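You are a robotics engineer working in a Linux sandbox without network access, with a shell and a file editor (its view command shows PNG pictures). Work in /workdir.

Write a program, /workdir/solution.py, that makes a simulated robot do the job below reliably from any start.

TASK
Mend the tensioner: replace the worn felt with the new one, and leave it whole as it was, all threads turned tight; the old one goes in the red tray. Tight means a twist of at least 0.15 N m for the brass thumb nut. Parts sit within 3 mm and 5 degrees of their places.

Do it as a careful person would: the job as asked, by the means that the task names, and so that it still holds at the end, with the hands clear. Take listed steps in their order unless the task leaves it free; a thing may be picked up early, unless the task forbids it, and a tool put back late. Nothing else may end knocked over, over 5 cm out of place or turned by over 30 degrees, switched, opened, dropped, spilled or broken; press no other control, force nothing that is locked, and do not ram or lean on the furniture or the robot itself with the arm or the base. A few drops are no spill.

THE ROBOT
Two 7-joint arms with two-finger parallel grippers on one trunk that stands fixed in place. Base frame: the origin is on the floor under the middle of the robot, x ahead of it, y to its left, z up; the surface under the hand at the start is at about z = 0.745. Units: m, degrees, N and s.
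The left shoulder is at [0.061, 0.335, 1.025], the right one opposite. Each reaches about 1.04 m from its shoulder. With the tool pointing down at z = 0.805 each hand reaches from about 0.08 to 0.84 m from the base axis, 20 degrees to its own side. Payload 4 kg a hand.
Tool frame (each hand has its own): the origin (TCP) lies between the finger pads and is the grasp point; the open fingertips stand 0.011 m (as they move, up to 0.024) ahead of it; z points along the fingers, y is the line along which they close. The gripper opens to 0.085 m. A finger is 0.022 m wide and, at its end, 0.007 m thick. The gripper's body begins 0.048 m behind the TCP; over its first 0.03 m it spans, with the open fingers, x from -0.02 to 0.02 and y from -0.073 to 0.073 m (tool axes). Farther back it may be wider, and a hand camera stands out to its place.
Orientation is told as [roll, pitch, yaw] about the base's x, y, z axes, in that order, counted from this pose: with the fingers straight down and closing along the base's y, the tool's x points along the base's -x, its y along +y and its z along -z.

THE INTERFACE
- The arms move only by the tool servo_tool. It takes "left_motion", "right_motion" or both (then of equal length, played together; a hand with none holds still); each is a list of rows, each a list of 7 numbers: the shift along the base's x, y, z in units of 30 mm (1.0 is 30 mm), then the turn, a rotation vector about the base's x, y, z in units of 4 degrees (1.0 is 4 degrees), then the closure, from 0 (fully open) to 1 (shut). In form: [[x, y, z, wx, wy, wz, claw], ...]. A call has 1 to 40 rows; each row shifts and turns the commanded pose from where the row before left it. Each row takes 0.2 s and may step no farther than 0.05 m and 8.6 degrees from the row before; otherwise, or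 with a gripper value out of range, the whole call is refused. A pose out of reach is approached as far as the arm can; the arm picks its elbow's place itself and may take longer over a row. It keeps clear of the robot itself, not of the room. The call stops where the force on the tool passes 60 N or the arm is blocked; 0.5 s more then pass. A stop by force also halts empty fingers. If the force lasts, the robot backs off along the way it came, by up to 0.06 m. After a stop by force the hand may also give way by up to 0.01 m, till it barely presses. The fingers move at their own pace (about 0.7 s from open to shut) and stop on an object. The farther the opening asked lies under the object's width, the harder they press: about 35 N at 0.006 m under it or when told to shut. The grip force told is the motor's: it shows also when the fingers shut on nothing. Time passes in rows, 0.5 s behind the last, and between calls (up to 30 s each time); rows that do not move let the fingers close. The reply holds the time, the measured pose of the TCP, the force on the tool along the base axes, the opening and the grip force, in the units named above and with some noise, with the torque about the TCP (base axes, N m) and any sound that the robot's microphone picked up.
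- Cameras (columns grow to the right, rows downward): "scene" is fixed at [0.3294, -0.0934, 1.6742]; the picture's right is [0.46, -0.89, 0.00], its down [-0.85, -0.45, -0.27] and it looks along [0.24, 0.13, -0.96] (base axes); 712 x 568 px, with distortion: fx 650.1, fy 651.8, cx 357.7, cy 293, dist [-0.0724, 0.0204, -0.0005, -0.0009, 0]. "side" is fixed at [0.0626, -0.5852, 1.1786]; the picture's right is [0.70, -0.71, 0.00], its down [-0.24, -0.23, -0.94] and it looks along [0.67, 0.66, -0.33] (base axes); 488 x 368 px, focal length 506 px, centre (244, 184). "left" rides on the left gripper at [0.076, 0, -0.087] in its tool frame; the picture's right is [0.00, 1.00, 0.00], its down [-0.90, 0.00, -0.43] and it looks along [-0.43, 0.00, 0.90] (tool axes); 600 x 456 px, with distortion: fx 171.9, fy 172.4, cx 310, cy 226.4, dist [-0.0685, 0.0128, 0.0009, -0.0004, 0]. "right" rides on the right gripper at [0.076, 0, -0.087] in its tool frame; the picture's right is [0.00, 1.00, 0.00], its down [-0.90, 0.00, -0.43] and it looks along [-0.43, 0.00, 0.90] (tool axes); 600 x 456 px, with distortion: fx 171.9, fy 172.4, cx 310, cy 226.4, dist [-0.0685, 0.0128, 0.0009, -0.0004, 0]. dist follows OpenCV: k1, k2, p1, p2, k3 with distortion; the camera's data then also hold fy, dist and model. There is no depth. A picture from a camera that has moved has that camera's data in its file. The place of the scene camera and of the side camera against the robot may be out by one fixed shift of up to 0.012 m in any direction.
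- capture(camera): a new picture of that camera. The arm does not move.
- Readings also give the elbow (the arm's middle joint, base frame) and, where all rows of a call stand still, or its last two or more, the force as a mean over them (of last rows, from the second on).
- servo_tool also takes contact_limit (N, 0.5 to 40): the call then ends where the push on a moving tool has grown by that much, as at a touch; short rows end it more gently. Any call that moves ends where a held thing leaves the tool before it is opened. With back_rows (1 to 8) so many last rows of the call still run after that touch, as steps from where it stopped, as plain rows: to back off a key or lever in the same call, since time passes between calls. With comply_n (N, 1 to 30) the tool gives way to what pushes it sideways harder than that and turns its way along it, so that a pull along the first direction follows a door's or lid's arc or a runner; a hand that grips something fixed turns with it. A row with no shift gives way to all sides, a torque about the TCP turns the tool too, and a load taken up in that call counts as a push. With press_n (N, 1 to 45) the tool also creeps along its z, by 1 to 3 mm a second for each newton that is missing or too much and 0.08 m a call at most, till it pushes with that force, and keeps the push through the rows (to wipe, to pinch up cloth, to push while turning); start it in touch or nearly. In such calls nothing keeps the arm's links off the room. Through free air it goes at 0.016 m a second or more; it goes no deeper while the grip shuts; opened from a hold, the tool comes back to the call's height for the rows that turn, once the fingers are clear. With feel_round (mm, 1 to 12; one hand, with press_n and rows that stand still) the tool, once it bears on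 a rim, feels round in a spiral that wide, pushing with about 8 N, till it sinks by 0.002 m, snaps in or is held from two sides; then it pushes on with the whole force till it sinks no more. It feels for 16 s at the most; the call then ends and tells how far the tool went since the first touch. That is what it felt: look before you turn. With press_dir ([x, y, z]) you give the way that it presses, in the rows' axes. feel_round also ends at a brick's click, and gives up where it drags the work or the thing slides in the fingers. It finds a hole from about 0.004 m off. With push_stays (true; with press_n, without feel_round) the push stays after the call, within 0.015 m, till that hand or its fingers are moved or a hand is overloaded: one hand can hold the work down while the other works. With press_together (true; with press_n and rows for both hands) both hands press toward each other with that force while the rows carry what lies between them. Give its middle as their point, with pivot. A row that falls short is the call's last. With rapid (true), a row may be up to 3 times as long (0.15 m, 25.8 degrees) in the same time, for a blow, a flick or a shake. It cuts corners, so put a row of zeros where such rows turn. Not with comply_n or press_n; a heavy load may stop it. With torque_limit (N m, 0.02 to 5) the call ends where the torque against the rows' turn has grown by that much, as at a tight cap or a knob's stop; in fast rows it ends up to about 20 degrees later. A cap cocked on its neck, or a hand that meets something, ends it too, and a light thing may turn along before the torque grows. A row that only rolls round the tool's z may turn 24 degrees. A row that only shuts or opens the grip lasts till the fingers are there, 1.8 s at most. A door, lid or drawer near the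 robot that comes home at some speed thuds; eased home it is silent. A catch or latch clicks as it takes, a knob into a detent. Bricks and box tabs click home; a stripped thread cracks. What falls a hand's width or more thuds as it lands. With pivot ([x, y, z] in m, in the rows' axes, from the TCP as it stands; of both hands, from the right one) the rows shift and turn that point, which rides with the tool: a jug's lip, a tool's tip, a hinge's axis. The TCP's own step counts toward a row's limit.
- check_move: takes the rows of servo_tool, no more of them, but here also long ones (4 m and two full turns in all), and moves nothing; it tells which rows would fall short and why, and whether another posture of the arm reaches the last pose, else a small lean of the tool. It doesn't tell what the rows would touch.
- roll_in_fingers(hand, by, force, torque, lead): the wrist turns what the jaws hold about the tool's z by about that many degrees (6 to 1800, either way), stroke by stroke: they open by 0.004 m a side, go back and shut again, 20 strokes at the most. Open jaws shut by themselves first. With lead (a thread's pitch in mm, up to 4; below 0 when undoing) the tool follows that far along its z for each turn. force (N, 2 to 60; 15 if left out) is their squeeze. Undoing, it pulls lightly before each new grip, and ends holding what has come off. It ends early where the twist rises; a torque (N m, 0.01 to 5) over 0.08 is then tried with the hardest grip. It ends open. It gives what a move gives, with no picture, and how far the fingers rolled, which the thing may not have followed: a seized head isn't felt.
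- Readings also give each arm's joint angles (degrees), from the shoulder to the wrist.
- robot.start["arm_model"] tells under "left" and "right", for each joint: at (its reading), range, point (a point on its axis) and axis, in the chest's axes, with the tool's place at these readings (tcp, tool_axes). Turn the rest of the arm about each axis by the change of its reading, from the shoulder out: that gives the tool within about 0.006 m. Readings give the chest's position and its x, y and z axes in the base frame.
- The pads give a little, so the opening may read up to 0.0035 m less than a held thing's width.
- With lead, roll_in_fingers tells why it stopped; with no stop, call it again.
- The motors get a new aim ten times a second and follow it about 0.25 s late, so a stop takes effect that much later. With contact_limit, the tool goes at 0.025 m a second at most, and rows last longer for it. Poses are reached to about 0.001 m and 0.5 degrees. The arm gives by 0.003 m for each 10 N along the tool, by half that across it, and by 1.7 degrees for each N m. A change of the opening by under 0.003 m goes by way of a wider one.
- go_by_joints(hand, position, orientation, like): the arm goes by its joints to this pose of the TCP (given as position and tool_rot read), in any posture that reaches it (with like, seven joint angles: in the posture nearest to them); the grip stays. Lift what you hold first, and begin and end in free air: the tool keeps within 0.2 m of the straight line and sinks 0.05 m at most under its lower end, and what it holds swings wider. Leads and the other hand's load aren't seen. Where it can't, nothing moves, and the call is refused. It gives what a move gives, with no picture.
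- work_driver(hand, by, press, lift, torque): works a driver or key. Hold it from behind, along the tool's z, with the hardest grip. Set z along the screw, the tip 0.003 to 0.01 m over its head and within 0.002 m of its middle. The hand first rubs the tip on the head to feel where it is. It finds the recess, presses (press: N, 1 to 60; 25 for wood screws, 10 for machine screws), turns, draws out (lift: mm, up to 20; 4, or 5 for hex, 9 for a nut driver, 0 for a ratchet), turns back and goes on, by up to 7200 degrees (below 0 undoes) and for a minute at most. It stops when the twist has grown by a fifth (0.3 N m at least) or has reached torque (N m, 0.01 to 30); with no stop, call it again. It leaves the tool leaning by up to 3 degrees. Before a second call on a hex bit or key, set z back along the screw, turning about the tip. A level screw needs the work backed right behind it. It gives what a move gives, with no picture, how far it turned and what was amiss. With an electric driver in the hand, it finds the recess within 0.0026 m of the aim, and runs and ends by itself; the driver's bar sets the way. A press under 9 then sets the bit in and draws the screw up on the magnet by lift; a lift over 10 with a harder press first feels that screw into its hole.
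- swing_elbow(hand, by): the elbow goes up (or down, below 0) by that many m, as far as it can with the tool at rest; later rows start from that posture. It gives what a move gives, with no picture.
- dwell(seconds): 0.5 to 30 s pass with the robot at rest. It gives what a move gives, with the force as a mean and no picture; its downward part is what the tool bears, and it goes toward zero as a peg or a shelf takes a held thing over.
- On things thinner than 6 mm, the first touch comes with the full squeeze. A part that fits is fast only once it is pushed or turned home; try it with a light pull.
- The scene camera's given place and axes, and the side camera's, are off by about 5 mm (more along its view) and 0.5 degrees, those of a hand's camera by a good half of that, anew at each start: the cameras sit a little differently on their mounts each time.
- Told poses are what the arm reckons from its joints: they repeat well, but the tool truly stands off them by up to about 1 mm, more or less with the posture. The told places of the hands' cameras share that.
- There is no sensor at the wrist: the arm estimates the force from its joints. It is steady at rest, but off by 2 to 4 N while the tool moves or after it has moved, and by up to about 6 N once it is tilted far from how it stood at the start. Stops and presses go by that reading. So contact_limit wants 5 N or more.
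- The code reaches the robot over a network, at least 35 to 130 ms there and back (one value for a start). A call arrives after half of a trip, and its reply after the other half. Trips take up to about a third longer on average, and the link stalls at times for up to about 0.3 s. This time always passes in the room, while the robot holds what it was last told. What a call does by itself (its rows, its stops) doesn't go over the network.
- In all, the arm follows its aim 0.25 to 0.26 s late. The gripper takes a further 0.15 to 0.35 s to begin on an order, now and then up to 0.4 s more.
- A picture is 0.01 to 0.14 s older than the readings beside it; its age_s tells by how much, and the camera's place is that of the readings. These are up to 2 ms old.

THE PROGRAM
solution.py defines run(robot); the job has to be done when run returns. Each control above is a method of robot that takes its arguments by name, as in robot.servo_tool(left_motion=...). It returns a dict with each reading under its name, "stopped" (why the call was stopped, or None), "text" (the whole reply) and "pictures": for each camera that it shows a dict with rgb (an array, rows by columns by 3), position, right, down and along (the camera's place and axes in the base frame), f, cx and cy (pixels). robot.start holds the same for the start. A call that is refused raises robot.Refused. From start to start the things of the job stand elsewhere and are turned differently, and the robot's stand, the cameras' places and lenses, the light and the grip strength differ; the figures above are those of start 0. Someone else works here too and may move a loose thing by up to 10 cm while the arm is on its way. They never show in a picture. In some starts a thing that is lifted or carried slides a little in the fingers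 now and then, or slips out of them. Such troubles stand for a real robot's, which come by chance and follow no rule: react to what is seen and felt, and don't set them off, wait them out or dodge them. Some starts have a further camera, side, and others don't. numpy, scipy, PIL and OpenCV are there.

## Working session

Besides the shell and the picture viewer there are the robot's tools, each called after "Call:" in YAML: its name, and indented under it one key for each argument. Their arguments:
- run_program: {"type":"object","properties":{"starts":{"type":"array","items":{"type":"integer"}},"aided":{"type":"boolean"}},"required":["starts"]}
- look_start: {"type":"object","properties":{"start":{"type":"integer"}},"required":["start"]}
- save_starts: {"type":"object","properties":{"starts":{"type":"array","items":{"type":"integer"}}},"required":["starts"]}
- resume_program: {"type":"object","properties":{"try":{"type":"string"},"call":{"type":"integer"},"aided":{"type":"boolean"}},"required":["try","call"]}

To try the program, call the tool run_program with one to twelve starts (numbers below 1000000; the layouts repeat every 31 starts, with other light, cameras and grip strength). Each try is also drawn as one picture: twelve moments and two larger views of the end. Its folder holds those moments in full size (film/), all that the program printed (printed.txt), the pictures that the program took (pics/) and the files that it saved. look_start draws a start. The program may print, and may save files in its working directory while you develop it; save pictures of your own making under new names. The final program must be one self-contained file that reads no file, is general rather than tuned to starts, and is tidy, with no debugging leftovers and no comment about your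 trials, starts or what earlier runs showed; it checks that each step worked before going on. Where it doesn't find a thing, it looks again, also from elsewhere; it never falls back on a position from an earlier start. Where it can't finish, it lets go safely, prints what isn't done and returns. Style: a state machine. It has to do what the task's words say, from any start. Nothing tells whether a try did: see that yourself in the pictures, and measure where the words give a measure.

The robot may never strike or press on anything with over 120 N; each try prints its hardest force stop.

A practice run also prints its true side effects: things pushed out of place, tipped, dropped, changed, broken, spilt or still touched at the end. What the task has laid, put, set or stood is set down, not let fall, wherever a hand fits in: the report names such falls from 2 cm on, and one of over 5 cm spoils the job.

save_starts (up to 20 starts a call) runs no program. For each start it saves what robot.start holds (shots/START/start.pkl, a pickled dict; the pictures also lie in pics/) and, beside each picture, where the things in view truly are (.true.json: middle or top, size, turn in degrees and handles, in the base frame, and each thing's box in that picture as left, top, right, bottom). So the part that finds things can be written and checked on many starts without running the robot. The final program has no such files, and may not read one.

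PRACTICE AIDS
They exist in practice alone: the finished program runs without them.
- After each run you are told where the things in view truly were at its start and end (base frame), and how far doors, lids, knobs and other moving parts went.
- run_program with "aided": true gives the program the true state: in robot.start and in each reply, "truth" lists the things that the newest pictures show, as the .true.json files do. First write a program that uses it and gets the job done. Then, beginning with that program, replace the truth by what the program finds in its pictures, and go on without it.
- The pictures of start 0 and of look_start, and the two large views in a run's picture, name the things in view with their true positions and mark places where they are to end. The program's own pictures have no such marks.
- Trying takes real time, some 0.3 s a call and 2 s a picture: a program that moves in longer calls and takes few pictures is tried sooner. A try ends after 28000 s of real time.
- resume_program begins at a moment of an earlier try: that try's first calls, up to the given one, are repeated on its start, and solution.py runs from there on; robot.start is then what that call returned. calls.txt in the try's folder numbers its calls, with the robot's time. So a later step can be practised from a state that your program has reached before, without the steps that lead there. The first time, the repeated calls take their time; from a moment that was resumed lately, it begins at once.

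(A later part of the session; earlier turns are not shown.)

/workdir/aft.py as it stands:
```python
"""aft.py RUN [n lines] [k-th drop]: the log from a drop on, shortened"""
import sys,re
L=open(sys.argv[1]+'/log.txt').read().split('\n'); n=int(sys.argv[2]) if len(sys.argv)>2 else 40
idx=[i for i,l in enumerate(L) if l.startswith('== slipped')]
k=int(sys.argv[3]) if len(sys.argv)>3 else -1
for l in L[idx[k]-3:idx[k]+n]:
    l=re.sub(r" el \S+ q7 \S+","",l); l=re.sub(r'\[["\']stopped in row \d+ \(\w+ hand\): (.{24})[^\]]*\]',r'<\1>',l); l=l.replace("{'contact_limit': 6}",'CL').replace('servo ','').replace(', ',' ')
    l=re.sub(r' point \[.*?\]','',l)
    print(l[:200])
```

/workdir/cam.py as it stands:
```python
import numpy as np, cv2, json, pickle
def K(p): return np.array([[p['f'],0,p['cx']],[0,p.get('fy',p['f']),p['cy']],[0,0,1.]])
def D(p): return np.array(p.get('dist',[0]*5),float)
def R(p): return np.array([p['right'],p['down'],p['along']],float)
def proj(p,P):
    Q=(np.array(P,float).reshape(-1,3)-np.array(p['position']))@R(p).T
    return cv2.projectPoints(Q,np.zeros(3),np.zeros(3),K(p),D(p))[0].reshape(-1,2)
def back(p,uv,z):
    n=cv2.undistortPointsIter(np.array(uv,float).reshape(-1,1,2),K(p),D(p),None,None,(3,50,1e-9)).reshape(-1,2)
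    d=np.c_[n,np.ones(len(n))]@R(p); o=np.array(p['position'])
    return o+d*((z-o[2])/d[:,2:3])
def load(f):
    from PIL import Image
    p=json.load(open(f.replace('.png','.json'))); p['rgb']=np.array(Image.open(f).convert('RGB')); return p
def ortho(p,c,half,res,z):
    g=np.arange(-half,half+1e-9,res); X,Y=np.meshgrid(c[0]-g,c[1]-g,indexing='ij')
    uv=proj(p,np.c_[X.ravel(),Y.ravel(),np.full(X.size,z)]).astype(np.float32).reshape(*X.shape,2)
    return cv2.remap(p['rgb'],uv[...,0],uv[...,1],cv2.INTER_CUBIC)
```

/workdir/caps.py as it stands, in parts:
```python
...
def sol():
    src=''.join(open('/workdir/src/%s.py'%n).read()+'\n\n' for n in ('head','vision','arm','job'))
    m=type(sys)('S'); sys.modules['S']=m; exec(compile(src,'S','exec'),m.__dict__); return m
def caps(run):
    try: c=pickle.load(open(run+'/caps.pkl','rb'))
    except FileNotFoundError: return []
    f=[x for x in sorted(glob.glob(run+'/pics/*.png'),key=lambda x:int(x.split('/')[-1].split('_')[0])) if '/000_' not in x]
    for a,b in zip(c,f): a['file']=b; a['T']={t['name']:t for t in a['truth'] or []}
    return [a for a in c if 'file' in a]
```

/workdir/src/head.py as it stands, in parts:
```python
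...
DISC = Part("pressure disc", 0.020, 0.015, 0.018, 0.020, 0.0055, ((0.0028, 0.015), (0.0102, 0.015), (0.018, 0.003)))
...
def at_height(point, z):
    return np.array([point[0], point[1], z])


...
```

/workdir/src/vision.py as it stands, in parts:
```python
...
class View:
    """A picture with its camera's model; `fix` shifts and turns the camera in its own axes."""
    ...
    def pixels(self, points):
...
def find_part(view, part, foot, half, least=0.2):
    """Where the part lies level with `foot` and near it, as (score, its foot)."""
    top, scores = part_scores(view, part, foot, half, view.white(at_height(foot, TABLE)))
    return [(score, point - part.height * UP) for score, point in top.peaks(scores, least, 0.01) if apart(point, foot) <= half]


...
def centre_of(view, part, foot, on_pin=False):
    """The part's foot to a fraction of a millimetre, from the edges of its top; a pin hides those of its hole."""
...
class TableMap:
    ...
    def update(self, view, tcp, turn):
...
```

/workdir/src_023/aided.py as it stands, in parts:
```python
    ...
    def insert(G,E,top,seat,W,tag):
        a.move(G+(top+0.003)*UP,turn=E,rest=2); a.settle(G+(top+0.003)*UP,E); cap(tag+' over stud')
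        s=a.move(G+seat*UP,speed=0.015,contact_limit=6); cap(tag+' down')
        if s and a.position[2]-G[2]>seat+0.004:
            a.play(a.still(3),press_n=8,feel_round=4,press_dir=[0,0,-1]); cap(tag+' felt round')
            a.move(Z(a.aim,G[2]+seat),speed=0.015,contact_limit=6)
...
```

```bash
cd /workdir && sed -n 331,800p src/job.py; cat src/debug.py src/stress.py; cat build.sh resume2.py
```

```text
        along = np.cross(UP, self.front)
        for ahead, aside in ((0, 0), (0, -0.1), (0, 0.1), (0.08, 0.2), (0.1, 0), (0.08, -0.2)):
            if self.lookout(near) and self.lookout(near + ahead * self.front + aside * along):
                views = self.look(), self.scene()
                self.lookout(near)
                yield from views

    def find(self):
        """Brings the open hand over the part, wherever it lies by now."""
        part = self.part
        near = self.places.get(part, self.stud)
        if part in self.places and self.close_in(part, near):
            return self.found
        doubted = []
        for view in self.search_views(near):
            for foot in self.sightings(view, part, near, 0.3)[:3]:
                if all(apart(foot, other) > 0.015 for other in doubted):
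                    if self.close_in(part, foot):
                        return self.found
                    doubted.append(foot)
        raise Trouble(f"the {part.name} is not to be found")

    def close_in(self, part, foot):
        """Hovers over a place and follows the part from there until it lies right under the hand."""
        self.lean = None
        for _ in range(4):
            if not self.hover_over(part, foot):
                return False
            view = self.look()
            seen = self.sightings(view, part, foot, 0.13)
            aimed, foot = foot, centre_of(view, part, seen[0], self.on_holder(seen[0])) if seen else foot
            if apart(aimed, foot) < 0.012:
                self.places[part] = foot
                return self.crowded(foot) and self.examine(part, foot, view) or bool(seen)
        return False

    def crowded(self, foot):
        return not self.on_holder(foot) and self.clearance([foot]) < 0.028

    def examine(self, part, foot, view):
        """A part may lean on the things round it; views from more sides tell whether it does, and how."""
        arm, views = self.arm, [view]
        above = at_height(foot, self.stud[2] + HOVER)
        for yaw in sorted(arm.heading(foot) - np.array([0, 60, 120]), key=lambda yaw: abs(wrapped(yaw - arm.yaw)))[1:]:
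            tilt = arm.tilt_for(above, yaw)
            if tilt is not None:
                self.travel(above, attitude(yaw, tilt))
                views.append(self.look())
        if self.tray is not None and apart(self.tray, foot) < 0.1:
            self.sight_tray(views[-1], self.tray, 0.12)
        score, fitted, yaw, tilt = fit_lean(views, part, at_height(foot, self.stud[2] + PLATE_TOP / 2))
        seen = score > 0.33 and apart(fitted, self.stud) > 0.014
        if seen and tilt > 10:
            self.lean = yaw, tilt
            self.places[part] = fitted - 0.004 * attitude(yaw, tilt).apply(direction(0))
        elif seen:
            self.places[part] = self.support(fitted)
        return self.hover_over(part, self.places[part]) and seen

    def found(self):
        foot = self.places[self.part]
        if self.on_holder(foot):
            self.holder = foot
            return self.grip
        if self.part is WORN and self.in_tray(foot) and not self.lean:
            return self.check_tray
        return self.drag if self.misses >= 2 else self.grip

    def hover_over(self, part, foot):
        """Stands the open fingers over a part, turned so that they can come down beside it."""
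        arm = self.arm
        above = at_height(foot, self.stud[2] + HOVER)
        yaw, tilt = (arm.heading(foot), 0) if apart(foot, self.stud) < 0.001 else self.free_pose(part, foot)
        if tilt is None:
            return False
        self.rise(HOVER)
        tips = part.tips if self.lean else -0.002 if self.on_holder(foot) else part.tips + 0.011 * np.sin(np.radians(abs(tilt)))
        arm.lead = -attitude(0, tilt).inv().apply(tips * UP) - tip_length(part.width) * UP
        arm.opening, self.grip_tilt = part.width + 0.013, tilt - self.part_tilt(yaw)
        self.travel(above, attitude(yaw, tilt))
        return True

    def clearance(self, points, *ends):
        """How far some points keep from the things on the bench, but for those that stand at `ends`."""
        post = 0.062 * np.cross(UP, self.front)
        things = [(self.stud, 0.019), (self.stud + 0.008 * self.front + post, 0.009), (self.stud + 0.008 * self.front - post, 0.009),
                  (self.holder, 0.030), (self.tray, 0.052)]
        things += [(place, other.radius) for other, place in self.places.items() if other is not self.part]
        things += [(snag, 0.012) for snag in self.snags]
        return min(apart(point, place) - radius for place, radius in things for point in points
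                   if place is not None and all(apart(place, end) > 0.7 * radius for end in ends))

    def part_tilt(self, yaw):
        """How far the part in view leans toward this yaw."""
        return self.lean[1] * np.cos(np.radians(yaw - self.lean[0])) if self.lean else 0

    def free_pose(self, part, foot):
        """The yaw and lean that reach a part with both fingers clear, or square to it if it leans."""
        def merit(pose):
            yaw, tilt = pose
            if tilt is None:
                return -np.inf
            if self.lean:
                return abs(self.part_tilt(yaw))
            edges = finger_edges(part, foot, yaw)
            off_plate = min(map(self.off_plate, edges)) if self.off_plate(foot) > 0 else np.inf
            return min(self.clearance(edges, foot), off_plate, 0.008) - 0.0001 * abs(tilt) - 0.001 * (yaw != usual)

        usual, above = self.arm.heading(foot), at_height(foot, self.stud[2] + HOVER)
        return max(((yaw, self.arm.tilt_for(above, yaw, self.part_tilt(yaw))) for yaw in usual + np.array(YAWS)), key=merit)

    def grip(self):
        arm, part = self.arm, self.part
        foot = self.places[part]
        if self.on_stud(part):
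            self.lean = None
            self.hover_over(part, foot)
        else:
            arm.move(at_height(foot, self.stud[2] + HOVER))
        short = arm.lower(foot, speed=0.025) - foot[2]
        if short < part.height / 2 + (0.006 if self.lean else 0.002) and self.close_on(part):
            return self.take_hold
        self.misses += 1
        if short > 0.002:
            self.snags += finger_edges(part, foot, arm.yaw)[1::3]
        self.rise(HOVER)
        return self.retry(self.find, f"the {part.name} is not in the fingers")

    def drag(self):
        """Draws a part that the fingers cannot get round into the open, with the shut fingertips pressed on it."""
        def room(way):
            if self.in_tray(foot):
                return -apart(foot + 0.03 * way, self.tray)
            return sum(min(self.clearance([foot + out * way]), 0.035) for out in (0.01, 0.02, 0.03, 0.04))

        arm, foot = self.arm, self.places[self.part]
        self.misses, self.snags = 0, []
        ways = [way for way in direction(np.arange(0.0, 360.0, 15.0)) if -0.02 < (foot + 0.03 * way - self.stud) @ self.front < 0.11]
        way = max(ways, key=room, default=self.front)
        arm.lead, arm.opening = -tip_length(0) * UP, 0
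        arm.move(at_height(foot, self.stud[2] + HOVER))
        arm.lower(foot, speed=0.025)
        arm.move(arm.point - 0.002 * UP)
        arm.move(arm.aim + arm.turn.apply(arm.lead) + 0.03 * way, speed=0.025, contact_limit=15)
        self.places[self.part] = self.support(arm.point)
        self.rise(HOVER)
        return self.find

    def close_on(self, part):
        """Shuts the fingers; they open again unless they stop at the part's width."""
        self.arm.set_opening(part.width - SQUEEZE)
        if -0.003 < self.arm.gap - part.width < 0.002:
            return True
        self.arm.set_opening(part.width + 0.013)
        return False

    def take_hold(self):
        """Checks how the part sits in the fingers, and from then on steers by its foot."""
        arm, (_, part, goal) = self.arm, self.todo[0]
        foot, self.misses, self.snags = self.places[part], 0, []
        arm.steer_by(foot)
        if part is NUT and self.on_stud(NUT) and not self.nut_lifts():
            self.todo.insert(0, ("undo the thumb nut", NUT, self.unscrew))
            return self.next_step
        arm.held = part.width
        if self.on_stud(part) or self.on_holder(foot):
            return goal
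        if self.lean:
            return self.regrasp if goal == self.fit else goal
        view = self.look()
        centre = self.held_centre(view)
        if centre is None:
            self.release(foot)
            return self.retry(self.find, f"it is not the {part.name} that is in the fingers")
        arm.steer_by(centre)
        if part is NUT and shows_boss(view, centre):
            return self.retry(self.turn_nut_over, "the thumb nut lies upside down")
        awkward = self.off_plate(centre) < part.radius + 0.003 or self.grip_tilt < 0
        return self.regrasp if awkward and goal == self.fit else goal

    def held_centre(self, view):
        found = find_part(view, self.part, self.arm.point, 0.008, 0.22)
        return centre_of(view, self.part, found[0][1]) if found else None

    def slipped(self):
        """The part lies somewhere along its way; if it is not to be seen there, it may have fallen onto the stud."""
        arm, part = self.arm, self.part
        passed_stud = self.on_stud(part) or apart(arm.point, self.stud) < 0.006
        guess = self.seat(part) if passed_stud else self.support(arm.point)
        arm.held = None
        arm.set_opening(part.width + 0.013)
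        self.rise(HOVER)
        self.places[part] = (self.sightings(self.look(), part, arm.point, 0.2) + [guess])[0]
        return self.retry(self.next_step, f"the {part.name} slipped out")

    def turn_nut_over(self):
        """Gives the nut two quarter turns about the line between the fingers; in between it stands on its rim."""
        arm = self.arm
        if not self.set_aside(min(arm.stretch(self.stud), EASY_REACH) - 0.08):
            return self.retry(self.turn_nut_over, "the thumb nut finds no footing")
        foot = self.places[NUT]
        yaw = arm.heading(foot) - 65.0
        self.travel(foot + HOVER * UP, attitude(yaw))
        for before, after, across in QUARTER_TURNS:
            arm.lead = np.array([across, 0.0, 0.003 - tip_length(NUT.width)])
            self.travel(foot + 0.035 * UP, attitude(yaw, -55))
            arm.lower(foot + before * UP, speed=0.02)
            if not self.close_on(NUT):
                break
            arm.held = NUT.width
            self.travel(foot + 0.025 * UP, attitude(yaw, -55), 0.04)
            self.travel(foot + 0.025 * UP, attitude(yaw, 35))
            arm.lower(foot + (after - 0.001) * UP, speed=0.01)
            arm.held = None
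            arm.set_opening(NUT.width + 0.013)
            arm.move(foot + 0.035 * UP, speed=0.04)
        return self.next_step

    # ---- putting a part down

    def carry_floor(self, point):
        return self.stud[2] + np.interp(apart(point, self.stud), [0.05, 0.075], [OVER_STUD, CARRY])

    def way_to(self, goal):
        """The points by which the held part goes to `goal`: over bare table rather than over other things."""
        def merit(way):
            legs = list(zip([start] + way, way))
            passed = np.concatenate([np.linspace(*leg, 25) for leg in legs])
            return 3 * min(self.clearance(passed, start, goal), self.part.radius + 0.005) - sum(apart(*leg) for leg in legs)

        start, along = self.arm.point, np.cross(UP, self.front)
        detours = [[self.stud + ahead * self.front + aside * along, goal] for ahead in (0.035, 0.05) for aside in (-0.04, 0.04)]
        return max([[goal]] + detours, key=merit)

    def sag(self, tilt):
        """How far the held part's edge hangs under its foot at this lean of the fingers."""
        return self.part.radius * np.sin(np.radians(abs(tilt - self.grip_tilt)))

    def carry(self, goal, tilt):
        """Lifts the held part and takes it over `goal`, no higher than it has to be."""
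        arm, sag = self.arm, self.sag(tilt)
        lifted = at_height(arm.point, self.carry_floor(arm.point))
        if arm.point[2] < lifted[2] - 0.002:
            arm.move(lifted, speed=0.04)
            if arm.point[2] < lifted[2] - 0.004:
                raise Slip
        for point in self.way_to(goal):
            self.travel(at_height(point, self.carry_floor(point) + sag), attitude(arm.heading(point), tilt), 0.1, self.carry_floor)

    def release(self, foot, wider=0.012):
        self.arm.held = None
        self.places[self.part] = foot
        self.arm.set_opening(self.part.width + wider)
        self.rise(HOVER)

    def free_spot(self, reach):
        """The nearest piece of bare table with room for the fingers, on the robot's side of the stud."""
        for part, place in self.places.items():
            if part is not self.part:
                self.map.block(place, part.radius)
        self.map.block(self.stud, 0.04)
        points, room = self.map.points, self.map.room()
        offset = points - self.stud
        cost = np.linalg.norm(offset, axis=-1) + 8 * np.maximum(0, 0.048 - room)
        cost[(room < 0.028) | (offset @ self.front < 0) | (self.arm.stretch(points) > reach)] = np.inf
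        if np.isinf(cost.min()):
            raise Trouble("there is no free place on the table")
        return at_height(points.reshape(-1, 3)[cost.argmin()], self.stud[2])

    def set_aside(self, reach=EASY_REACH):
        """Sets the held part down on bare table; tells whether that worked."""
        self.look()
        spot = self.free_spot(reach)
        self.carry(spot, np.clip(self.grip_tilt, 0, 30))
        self.arm.move(spot + 0.016 * UP, speed=0.025, contact_limit=6)
        if -0.011 < self.arm.lower(spot - 0.012 * UP) - spot[2] < 0.011 + self.sag(self.arm.tilt):
            self.release(spot)
            return True
        self.map.block(spot, 0.02)
        return False

    def park(self):
        if not self.set_aside():
            return self.retry(self.park, f"the {self.part.name} finds no footing")
        return self.step_done()

    def regrasp(self):
        """Puts the part down, so that it can be picked up afresh."""
        if not self.set_aside():
            return self.retry(self.regrasp, f"the {self.part.name} finds no footing")
        return self.next_step

    def sight_tray(self, view, near, half):
        found = find_tray(view, near, half)
        self.tray = at_height(found[0][1], self.stud[2] + TRAY_FLOOR) if found else None
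        return bool(found)

    def seek_tray(self):
        for view in self.search_views(self.stud):
            if self.sight_tray(view, self.stud, 0.45):
                return self.next_step
        raise Trouble("the red tray is not to be found")

    def carry_to_tray(self):
        tilt = self.arm.tilt_for(at_height(self.tray, self.stud[2] + HOVER), self.arm.heading(self.tray))
        if tilt is None:
            raise Trouble("the red tray is out of reach")
        self.carry(self.tray, tilt)

    def discard(self):
        """Lays the worn felt in the middle of the tray."""
        aimed = self.tray
        self.carry_to_tray()
        if not (self.sight_tray(self.look(), aimed, 0.2) or self.sight_tray(self.scene(), aimed, 0.25)):
            return self.retry(self.regrasp, "the red tray has gone")
        if apart(aimed, self.tray) > 0.03:
            return self.retry(self.discard, "the red tray stands elsewhere")
        self.carry_to_tray()
        if self.arm.lower(self.tray - 0.004 * UP, speed=0.02) > self.tray[2] + self.sag(self.arm.tilt) + 0.009:
            return self.retry(self.discard, "the worn felt does not reach the tray's floor")
        self.release(self.tray, wider=0.008)
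        return self.check_tray

    def check_tray(self):
        view = self.look()
        if self.sight_tray(view, self.tray, 0.2):
            for _, foot in find_part(view, WORN, self.tray, TRAY_INSIDE, 0.3)[:1]:
                self.places[WORN] = foot
                return self.step_done()
        return self.retry(self.next_step, "the worn felt is not in the tray")

    def fit(self):
        """Puts the held part over the stud and lowers it to its seat."""
        arm, part = self.arm, self.part
        self.carry(self.stud, self.grip_tilt)
        centre = self.held_centre(self.look())
        if centre is None or apart(centre, arm.point) > 0.002:
            return self.retry(self.regrasp, f"the {part.name} has shifted in the fingers")
        arm.steer_by((centre + arm.point) / 2)
        if apart(arm.point, self.stud) > 0.0004:
            arm.move(at_height(self.stud, arm.point[2]))
        seat = self.seat(part)
        goal = seat
        for _ in range(3):
            over_seat = arm.lower(goal - 0.008 * UP) - seat[2]
            if over_seat < -0.007:
                break
            if over_seat < (0.003 if part is NUT else 0.0038):
                self.release(seat)
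                return self.step_done()
            arm.play([Step()] * 3, press_n=8, feel_round=4, press_dir=[0, 0, -1])
            goal = at_height(arm.point, seat[2])
        return self.retry(self.regrasp, f"the {part.name} does not go over the stud")

    # ---- small helpers and the end

    def look(self):
        arm = self.arm
        view = View(self.robot.capture(camera=arm.side)["pictures"][arm.side], self.fix)
        self.map.update(view, arm.tcp, arm.turn)
        return view

    def rise(self, height):
        """Lifts the working point straight up to this height over the table, if it is lower."""
        if self.arm.point[2] < self.stud[2] + height - 0.005:
            self.arm.move(at_height(self.arm.point, self.stud[2] + height), speed=0.08)

    def travel(self, goal, turn, speed=0.15, floor=None):
        stop = self.arm.move(goal, turn, speed, floor)
        if stop:
            raise Trouble(f"the hand's way is blocked: {stop}")

    def withdraw(self):
        self.rise(HOVER)
        self.arm.move(at_height(self.arm.point + 0.1 * self.front, TABLE + 0.17))
        return None

    def let_go(self):
        """Sets down whatever is held, opens the fingers and moves the hand clear."""
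        if self.map is None:
            return
        try:
            if self.arm.held:
                self.arm.lower(at_height(self.arm.point, self.stud[2] - 0.004))
        except (Slip, self.robot.Refused):
            pass
        self.arm.held = None
        self.arm.set_opening(min(FULL_GAP, self.arm.gap + 0.012))
        self.withdraw()


def run(robot):
    Job(robot).run()


# ======== debug harness (not part of the final program)
import pickle as _pk, traceback as _tb
_NAMES={'brass thumb nut':'nut','sprung pressure disc':'disc','worn felt':'worn','new felt':'new','red tray':'tray','felt holder':'hold'}
class _Spy:
    def __init__(s,robot):
        s.r=robot; s.start=robot.start; s.Refused=robot.Refused; s.f=open('log.txt','w'); s.n=0; s.job=None; s.caps=[]; s.last={}
    def w(s,*a):
        s.f.write(' '.join(str(x) for x in a)+'\n'); s.f.flush()
    def truth(s,r):
        out=[]
        for t in r.get('truth') or []:
            n=_NAMES.get(t['name'])
            if n:
                v=(tuple(t['centre']),t['tilt'],t['yaw'] if n=='nut' else 0)
                if s.last.get(n)!=v: out.append('%s %s t%s%s'%(n,t['centre'],t['tilt'],' y%d'%t['yaw'] if n=='nut' else ''))
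                s.last[n]=v
        return out
    def __getattr__(s,name):
        def f(**k):
            r=getattr(s.r,name)(**k); s.n+=1
            if name=='capture':
                s.w(s.n,'CAP',k['camera'],*s.truth(r))
                j=s.job
                s.caps.append(dict(n=s.n,cam=k['camera'],truth=r.get('truth'),fix=j.fix.copy(),tcp=j.arm and j.arm.tcp,rot=j.arm and j.arm.read('tool_rot'),stud=j.stud,front=j.front,state=s.state,part=j.todo[0][1].name if j.todo else None,held=j.arm and j.arm.held,point=j.arm and j.arm.point))
                _pk.dump(s.caps,open('caps.pkl','wb'))
                return r
            h=k.get('hand') or [x for x in k if x.endswith('_motion')][0][:-7]
            rows=len(k.get(h+'_motion',[])); kw={a:b for a,b in k.items() if not a.endswith('_motion') and a not in('hand','position','orientation','like')}
            extra=[l[:150] for l in r['text'].split('\n') if not l.startswith(('left','right','clock','chest','stops so'))]
            s.w(s.n,r['clock'],name[:5],rows,kw or '','p',r[h+'_position'],'r',r[h+'_tool_rot'],'F',r[h+'_force'],'g',r[h+'_finger_gap'],r[h+'_grip_force'],'el',round(r[h+'_elbow'][1],2),'q7',r[h+'_joint angles'][6],extra or '',*s.truth(r))
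            return r
        return f
def run(robot):
    spy=_Spy(robot); spy.state=''; spy.w('START',*spy.truth(robot.start))
    def wrap(name):
        g=getattr(Job,name)
        def h(self,*a,**k):
            spy.state=name; spy.w('==',name,self.todo[0][1].name if self.todo else '')
            return g(self,*a,**k)
        setattr(Job,name,h)
    def tell(name):
        g=getattr(Job,name)
        def h(self,*a,**k):
            r=g(self,*a,**k)
            spy.w('  ->',name,np.round(np.array(r,float),4).tolist() if r is not None else None,'point',self.arm.point.round(4).tolist(),*(['fix',(self.fix*[1e3,1e3,1e3,57.3,57.3,57.3]).round(2).tolist(),'stud',self.stud.round(4).tolist()] if name=='fit_stud' else []))
            return r
        setattr(Job,name,h)
    for n in 'survey overview calibrate unscrew screw check_stack find grip drag take_hold turn_nut_over slipped park regrasp seek_tray discard check_tray fit withdraw let_go refit_nut'.split(): wrap(n)
    for n in 'fit_stud touch_nut held_centre free_spot free_pose way_to sightings nut_lifts'.split(): tell(n)
    _fl=fit_lean
    def fl(*a):
        r=_fl(*a); spy.w('  -> fit_lean',len(a[0]),round(float(r[0]),2),r[1].round(4).tolist(),r[2:]); return r
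    globals()['fit_lean']=fl
    pr=print
    def quiet(*a):
        spy.w('PRINT',*a)
        if not str(a[0]).startswith('done'): pr(*a)
    globals()['print']=quiet
    job=Job(spy); spy.job=job
    try: job.run()
    except Exception:
        spy.w(_tb.format_exc()); pr('CRASH',_tb.format_exc()[-300:])
    pr('left',len(job.todo),'setbacks',job.setbacks)


# ======== practice only: lets go of carried parts to exercise the recovery
_play=Arm.play
_rng=np.random.default_rng(); _budget=[5]
def _play_drop(self, steps, **limits):
    level=sum(np.hypot(*s.shift[:2]) for s in steps)
    if self.held and not limits and level>0.03 and len(steps)>2 and _budget[0]>0 and _rng.random()<0.4:
        _budget[0]-=1
        k=int(_rng.integers(0,len(steps)-1)); held=self.held; self.held=None
        share=_rng.random()
        part=steps[k]._replace(shift=steps[k].shift*share,twist=steps[k].twist*share,opening=held+0.006)
        _play(self, steps[:k]+[part])
        self.aim,self.aim_turn=self.tcp,self.turn
        print('done INJECTED DROP')
        raise Slip
    return _play(self, steps, **limits)
Arm.play=_play_drop
#!/bin/bash
cd /workdir
cat src/head.py src/vision.py src/arm.py src/job.py > solution.py
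[ -n "$1" ] && cat src/debug.py >> solution.py
[ "$1" = stress ] && cat src/stress.py >> solution.py
python3 -m py_compile solution.py && wc -l solution.py
"""resume2.py RUN:call[:steps] ... -> solution.py that restores the job's state at those slips (practice only)"""
import sys,pickle,subprocess,re
from caps import *
subprocess.run(['./build.sh','debug'])
table=[]
for arg in sys.argv[1:]:
    run,n,*k=arg.split(':'); n=int(n); k=int(k[0]) if k else 1; run='runs/'+run
    C=[a for a in caps(run)]; c=[a for a in C if a['n']>n and a['cam']!='scene'][0]
    s=pickle.load(open('shots/0/start.pkl','rb'))
    L=open(run+'/log.txt').read().split('\n'); i=[j for j,l in enumerate(L) if l.startswith('%d '%n)][0]
    done=sum(l.startswith('PRINT done:') for l in L[:i]); T={}
    for a in C:
        if a['n']<=c['n']: T.update(a['T'])
    pos=[float(v) for v in re.search(r' p \[(.*?)\]',L[i]).group(1).split(',')]
    names={'NUT':'brass thumb nut','DISC':'sprung pressure disc','WORN':'worn felt','NEW':'new felt'}
    table.append(dict(side=c['cam'],pos=pos,fix=c['fix'].tolist(),stud=c['stud'].tolist(),front=c['front'].tolist(),done=done,k=k,
       tray=T['red tray']['centre'],holder=T['felt holder']['centre'],places={p:T[q]['centre'] for p,q in names.items()}))
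    am={k:{a:np.array(b).tolist() for a,b in v.items()} if isinstance(v,dict) else v for k,v in s['arm_model'].items()}
open('solution.py','a').write(f'''
_run=run
def run(robot):
    robot.start.setdefault('arm_model',{am!r})
    t=min({table!r},key=lambda t:np.linalg.norm(np.array(robot.start[t['side']+'_position'])-t['pos']))
    def survey(self):
        self.arm=self.arms[t['side']]; self.fix=np.array(t['fix']); self.stud=np.array(t['stud']); self.front=np.array(t['front'])
        self.map=TableMap(self.stud); self.strokes=18
        self.tray=at_height(t['tray'],TABLE+TRAY_FLOOR); self.holder=at_height(t['holder'],TABLE+HOLDER_SEAT)
        self.todo=self.todo[t['done']:t['done']+t['k']]
        for p,c in t['places'].items():
            p=globals()[p]; c=np.array(c)
            self.places[p]=self.seat(p) if apart(c,self.stud)<0.003 else self.holder if apart(c,self.holder)<0.003 else self.support(c)
        if t['done']<4: self.places[self.part]=self.seat(self.part)
        arm=self.arm; arm.opening=arm.gap; arm.lead=-(tip_length(0.03)+0.0015)*UP
        return self.slipped
    Job.survey=survey
    _run(robot)
''')
```

```bash
cd /workdir && cat caps.py crop.py sub.py | head -80; python3 aft.py 029_start169 30 2>/dev/null | cut -c1-220 | head -50
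```

```text
import pickle,glob,numpy as np,importlib.util,sys
from cam import load
def sol():
    src=''.join(open('/workdir/src/%s.py'%n).read()+'\n\n' for n in ('head','vision','arm','job'))
    m=type(sys)('S'); sys.modules['S']=m; exec(compile(src,'S','exec'),m.__dict__); return m
def caps(run):
    try: c=pickle.load(open(run+'/caps.pkl','rb'))
    except FileNotFoundError: return []
    f=[x for x in sorted(glob.glob(run+'/pics/*.png'),key=lambda x:int(x.split('/')[-1].split('_')[0])) if '/000_' not in x]
    for a,b in zip(c,f): a['file']=b; a['T']={t['name']:t for t in a['truth'] or []}
    return [a for a in c if 'file' in a]
"""crop.py RUN:n[:part] ... -> v/a.png, crops round the part being handled at log call n"""
import sys; sys.path.insert(0,'/workdir')
from caps import *
import cv2
S=sol(); tiles=[]
N={'thumb nut':'brass thumb nut','pressure disc':'sprung pressure disc','worn felt':'worn felt','new felt':'new felt'}
for arg in sys.argv[1:]:
  run,n=arg.split(':'); last={}
  for a in caps('runs/'+run):
    last.update(a['T'])
    if a['n']<int(n) or a['cam']=='scene': continue
    t=last[N[a['part']]]; c=np.array(t['centre']); v=S.View(load(a['file']),a['fix'])
    u=np.clip(v.pixels(c).astype(int),65,[534,390])
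    im=cv2.resize(v.rgb[u[1]-65:u[1]+65,u[0]-65:u[0]+65,::-1],None,fx=2.46,fy=2.46,interpolation=cv2.INTER_CUBIC)
    cv2.putText(im,'%s:%d t%d'%(run.split('start')[1],a['n'],t['tilt']),(4,16),0,0.55,(0,255,0),2); tiles.append(im); break
tiles+=[tiles[0]*0]*(-len(tiles)%4)
cv2.imwrite('v/a.png',np.vstack([np.hstack(tiles[i:i+4]) for i in range(0,len(tiles),4)]))
def sub(path,*pairs):
    s=open(path).read()
    for a,b in pairs:
        assert s.count(a)==1,(s.count(a),a)
        s=s.replace(a,b)
    open(path,'w').write(s)
def between(path,a,b,new):
    s=open(path).read(); assert s.count(a)==1,(s.count(a),a); i=s.index(a); j=s.index(b,i+len(a))
    open(path,'w').write(s[:i]+new+s[j:])
```

```bash
cd /workdir && cat > v/t12.py <<'EOF'
import sys; sys.path.insert(0,'/workdir')
from caps import *
import cv2
S=sol()
UPT=S.DISC._replace(name="upturned pressure disc", width=0.036, tips=0.008, rings=((0.0028,0.015),(0.018,0.015)))
tiles=[]
last={}
for a in caps('runs/029_start169'):
    last.update(a['T'])
    if a['n']<117: continue
    t=last['sprung pressure disc']; c=np.array(t['centre'])
    v=S.View(load(a['file']),a['fix'] if a['cam']!='scene' else np.zeros(6))
    foot=S.at_height(c,0.745)
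    res={}
    for p in (UPT,S.DISC,S.NEW,S.NUT,S.WORN):
        f=S.find_part(v,p,foot,0.014,0.05)
        res[p.name[:6]]=round(float(f[0][0]),2) if f else 0
    f=S.find_part(v,UPT,foot+0.002*S.UP,0.3,0.2)
    print(a['n'],a['cam'],c,t['tilt'],res,[(round(float(s),2),q.round(3).tolist()) for s,q in f[:4]])
    if f: print('   centre',(S.centre_of(v,UPT,S.at_height(f[0][1],0.745))-foot).round(4))
    u=np.clip(v.pixels(c).astype(int),65,[534,390])
    tiles.append(cv2.resize(v.rgb[u[1]-65:u[1]+65,u[0]-65:u[0]+65,::-1],None,fx=2.46,fy=2.46,interpolation=cv2.INTER_CUBIC))
tiles=tiles[:8]; tiles+=[tiles[0]*0]*(-len(tiles)%4)
cv2.imwrite('v/a.png',np.vstack([np.hstack(tiles[i:i+4]) for i in range(0,len(tiles),4)]))
EOF
python3 v/t12.py
```

```text
120 left [0.648 0.131 0.752] 180 {'upturn': 0.78, 'pressu': 0.33, 'new fe': 0.6, 'thumb ': 0, 'worn f': 0.1} [(0.86, [0.604, 0.218, 0.747]), (0.72, [0.648, 0.133, 0.747]), (0.34, [0.721, 0.06, 0.747]), (0.29, [0.855, 0.022, 0.747])]
   centre [-0.0443  0.0877  0.    ]
127 left [0.648 0.131 0.752] 180 {'upturn': 0.8, 'pressu': 0.37, 'new fe': 0.55, 'thumb ': 0, 'worn f': 0} [(0.79, [0.649, 0.131, 0.747]), (0.69, [0.72, 0.06, 0.747]), (0.32, [0.701, 0.121, 0.747]), (0.25, [0.908, 0.151, 0.747])]
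   centre [0.0008 0.0003 0.    ]
129 left [0.648 0.131 0.752] 180 {'upturn': 0.8, 'pressu': 0.33, 'new fe': 0.62, 'thumb ': 0, 'worn f': 0.14} [(0.78, [0.65, 0.131, 0.747]), (0.74, [0.719, 0.061, 0.747]), (0.72, [0.599, 0.219, 0.747]), (0.34, [0.71, 0.009, 0.747])]
   centre [0.0008 0.0004 0.    ]
131 left [0.648 0.131 0.752] 180 {'upturn': 0.75, 'pressu': 0.28, 'new fe': 0.68, 'thumb ': 0, 'worn f': 0.27} [(0.75, [0.651, 0.131, 0.747]), (0.67, [0.597, 0.223, 0.747]), (0.52, [0.72, 0.063, 0.747]), (0.46, [0.845, 0.149, 0.747])]
   centre [0.0011 0.0006 0.    ]
133 scene [0.648 0.131 0.752] 180 {'upturn': 0, 'pressu': 0, 'new fe': 0, 'thumb ': 0, 'worn f': 0} [(0.8, [0.614, 0.223, 0.747]), (0.46, [0.728, 0.065, 0.747]), (0.4, [0.822, 0.229, 0.747]), (0.26, [0.709, 0.005, 0.747])]
   centre [-0.0324  0.092   0.    ]
136 left [0.648 0.131 0.752] 180 {'upturn': 0.82, 'pressu': 0.49, 'new fe': 0.66, 'thumb ': 0, 'worn f': 0} [(0.86, [0.604, 0.22, 0.747]), (0.81, [0.648, 0.131, 0.747]), (0.68, [0.72, 0.061, 0.747]), (0.27, [0.879, 0.144, 0.747])]
   centre [-0.0442  0.0898  0.    ]
137 scene [0.648 0.131 0.752] 180 {'upturn': 0, 'pressu': 0, 'new fe': 0.1, 'thumb ': 0, 'worn f': 0} [(0.8, [0.615, 0.222, 0.747]), (0.55, [0.728, 0.065, 0.747]), (0.36, [0.709, 0.005, 0.747]), (0.3, [0.749, -0.011, 0.747])]
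   centre [-0.0324  0.092   0.    ]
141 left [0.648 0.131 0.752] 180 {'upturn': 0.76, 'pressu': 0.34, 'new fe': 0.78, 'thumb ': 0, 'worn f': 0.08} [(0.92, [0.604, 0.217, 0.747]), (0.73, [0.648, 0.133, 0.747]), (0.6, [0.72, 0.061, 0.747]), (0.34, [0.881, 0.115, 0.747])]
   centre [-0.0443  0.0864  0.    ]
142 scene [0.648 0.131 0.752] 180 {'upturn': 0.81, 'pressu': 0.35, 'new fe': 0.78, 'thumb ': 0, 'worn f': 0.11} [(0.81, [0.655, 0.135, 0.747]), (0.62, [0.728, 0.065, 0.747]), (0.47, [0.849, 0.059, 0.747]), (0.3, [0.855, 0.038, 0.747])]
   centre [0.0075 0.0039 0.    ]
146 left [0.648 0.131 0.752] 180 {'upturn': 0.67, 'pressu': 0.38, 'new fe': 0.64, 'thumb ': 0, 'worn f': 0.05} [(0.69, [0.721, 0.061, 0.747]), (0.67, [0.648, 0.13, 0.747]), (0.31, [0.881, 0.099, 0.747]), (0.3, [0.905, -0.004, 0.747])]
   centre [ 0.074 -0.07   0.   ]
147 scene [0.648 0.131 0.752] 180 {'upturn': 0, 'pressu': 0, 'new fe': 0, 'thumb ': 0, 'worn f': 0} [(0.8, [0.615, 0.222, 0.747]), (0.34, [0.822, 0.228, 0.747]), (0.32, [0.871, 0.133, 0.747]), (0.27, [0.709, 0.005, 0.747])]
   centre [-0.0324  0.092   0.    ]
151 left [0.648 0.131 0.752] 180 {'upturn': 0, 'pressu': 0, 'new fe': 0, 'thumb ': 0, 'worn f': 0} [(0.46, [0.721, 0.061, 0.747]), (0.31, [0.928, 0.03, 0.747]), (0.26, [0.859, 0.076, 0.747]), (0.24, [0.854, 0.012, 0.747])]
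   centre [ 0.0753 -0.069   0.    ]
152 scene [0.648 0.131 0.752] 180 {'upturn': 0.8, 'pressu': 0.35, 'new fe': 0.77, 'thumb ': 0, 'worn f': 0.11} [(0.81, [0.655, 0.135, 0.747]), (0.8, [0.615, 0.223, 0.747]), (0.7, [0.728, 0.065, 0.747]), (0.47, [0.849, 0.059, 0.747])]
   centre [0.0075 0.0039 0.    ]
156 left [0.648 0.131 0.752] 180 {'upturn': 0.82, 'pressu': 0.34, 'new fe': 0.77, 'thumb ': 0, 'worn f': 0.07} [(0.88, [0.606, 0.22, 0.747]), (0.79, [0.646, 0.131, 0.747]), (0.56, [0.72, 0.061, 0.747]), (0.32, [0.909, 0.143, 0.747])]
   centre [-0.0408  0.0895  0.    ]
157 scene [0.648 0.131 0.752] 180 {'upturn': 0, 'pressu': 0, 'new fe': 0, 'thumb ': 0, 'worn f': 0} [(0.65, [0.615, 0.224, 0.747]), (0.3, [0.822, 0.229, 0.747]), (0.23, [0.709, 0.004, 0.747]), (0.23, [0.614, 0.036, 0.747])]
   centre [-0.0323  0.0921  0.    ]
161 left [0.648 0.131 0.752] 180 {'upturn': 0.95, 'pressu': 0.31, 'new fe': 0.92, 'thumb ': 0, 'worn f': 0.1} [(0.93, [0.645, 0.133, 0.747]), (0.9, [0.605, 0.215, 0.747]), (0.6, [0.72, 0.059, 0.747]), (0.41, [0.635, 0.153, 0.747])]
   centre [-0.0018  0.0009  0.    ]
162 scene [0.648 0.131 0.752] 180 {'upturn': 0.8, 'pressu': 0.35, 'new fe': 0.76, 'thumb ': 0, 'worn f': 0.1} [(0.85, [0.615, 0.222, 0.747]), (0.81, [0.655, 0.135, 0.747]), (0.67, [0.728, 0.065, 0.747]), (0.47, [0.849, 0.059, 0.747])]
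   centre [-0.0325  0.092   0.    ]
```

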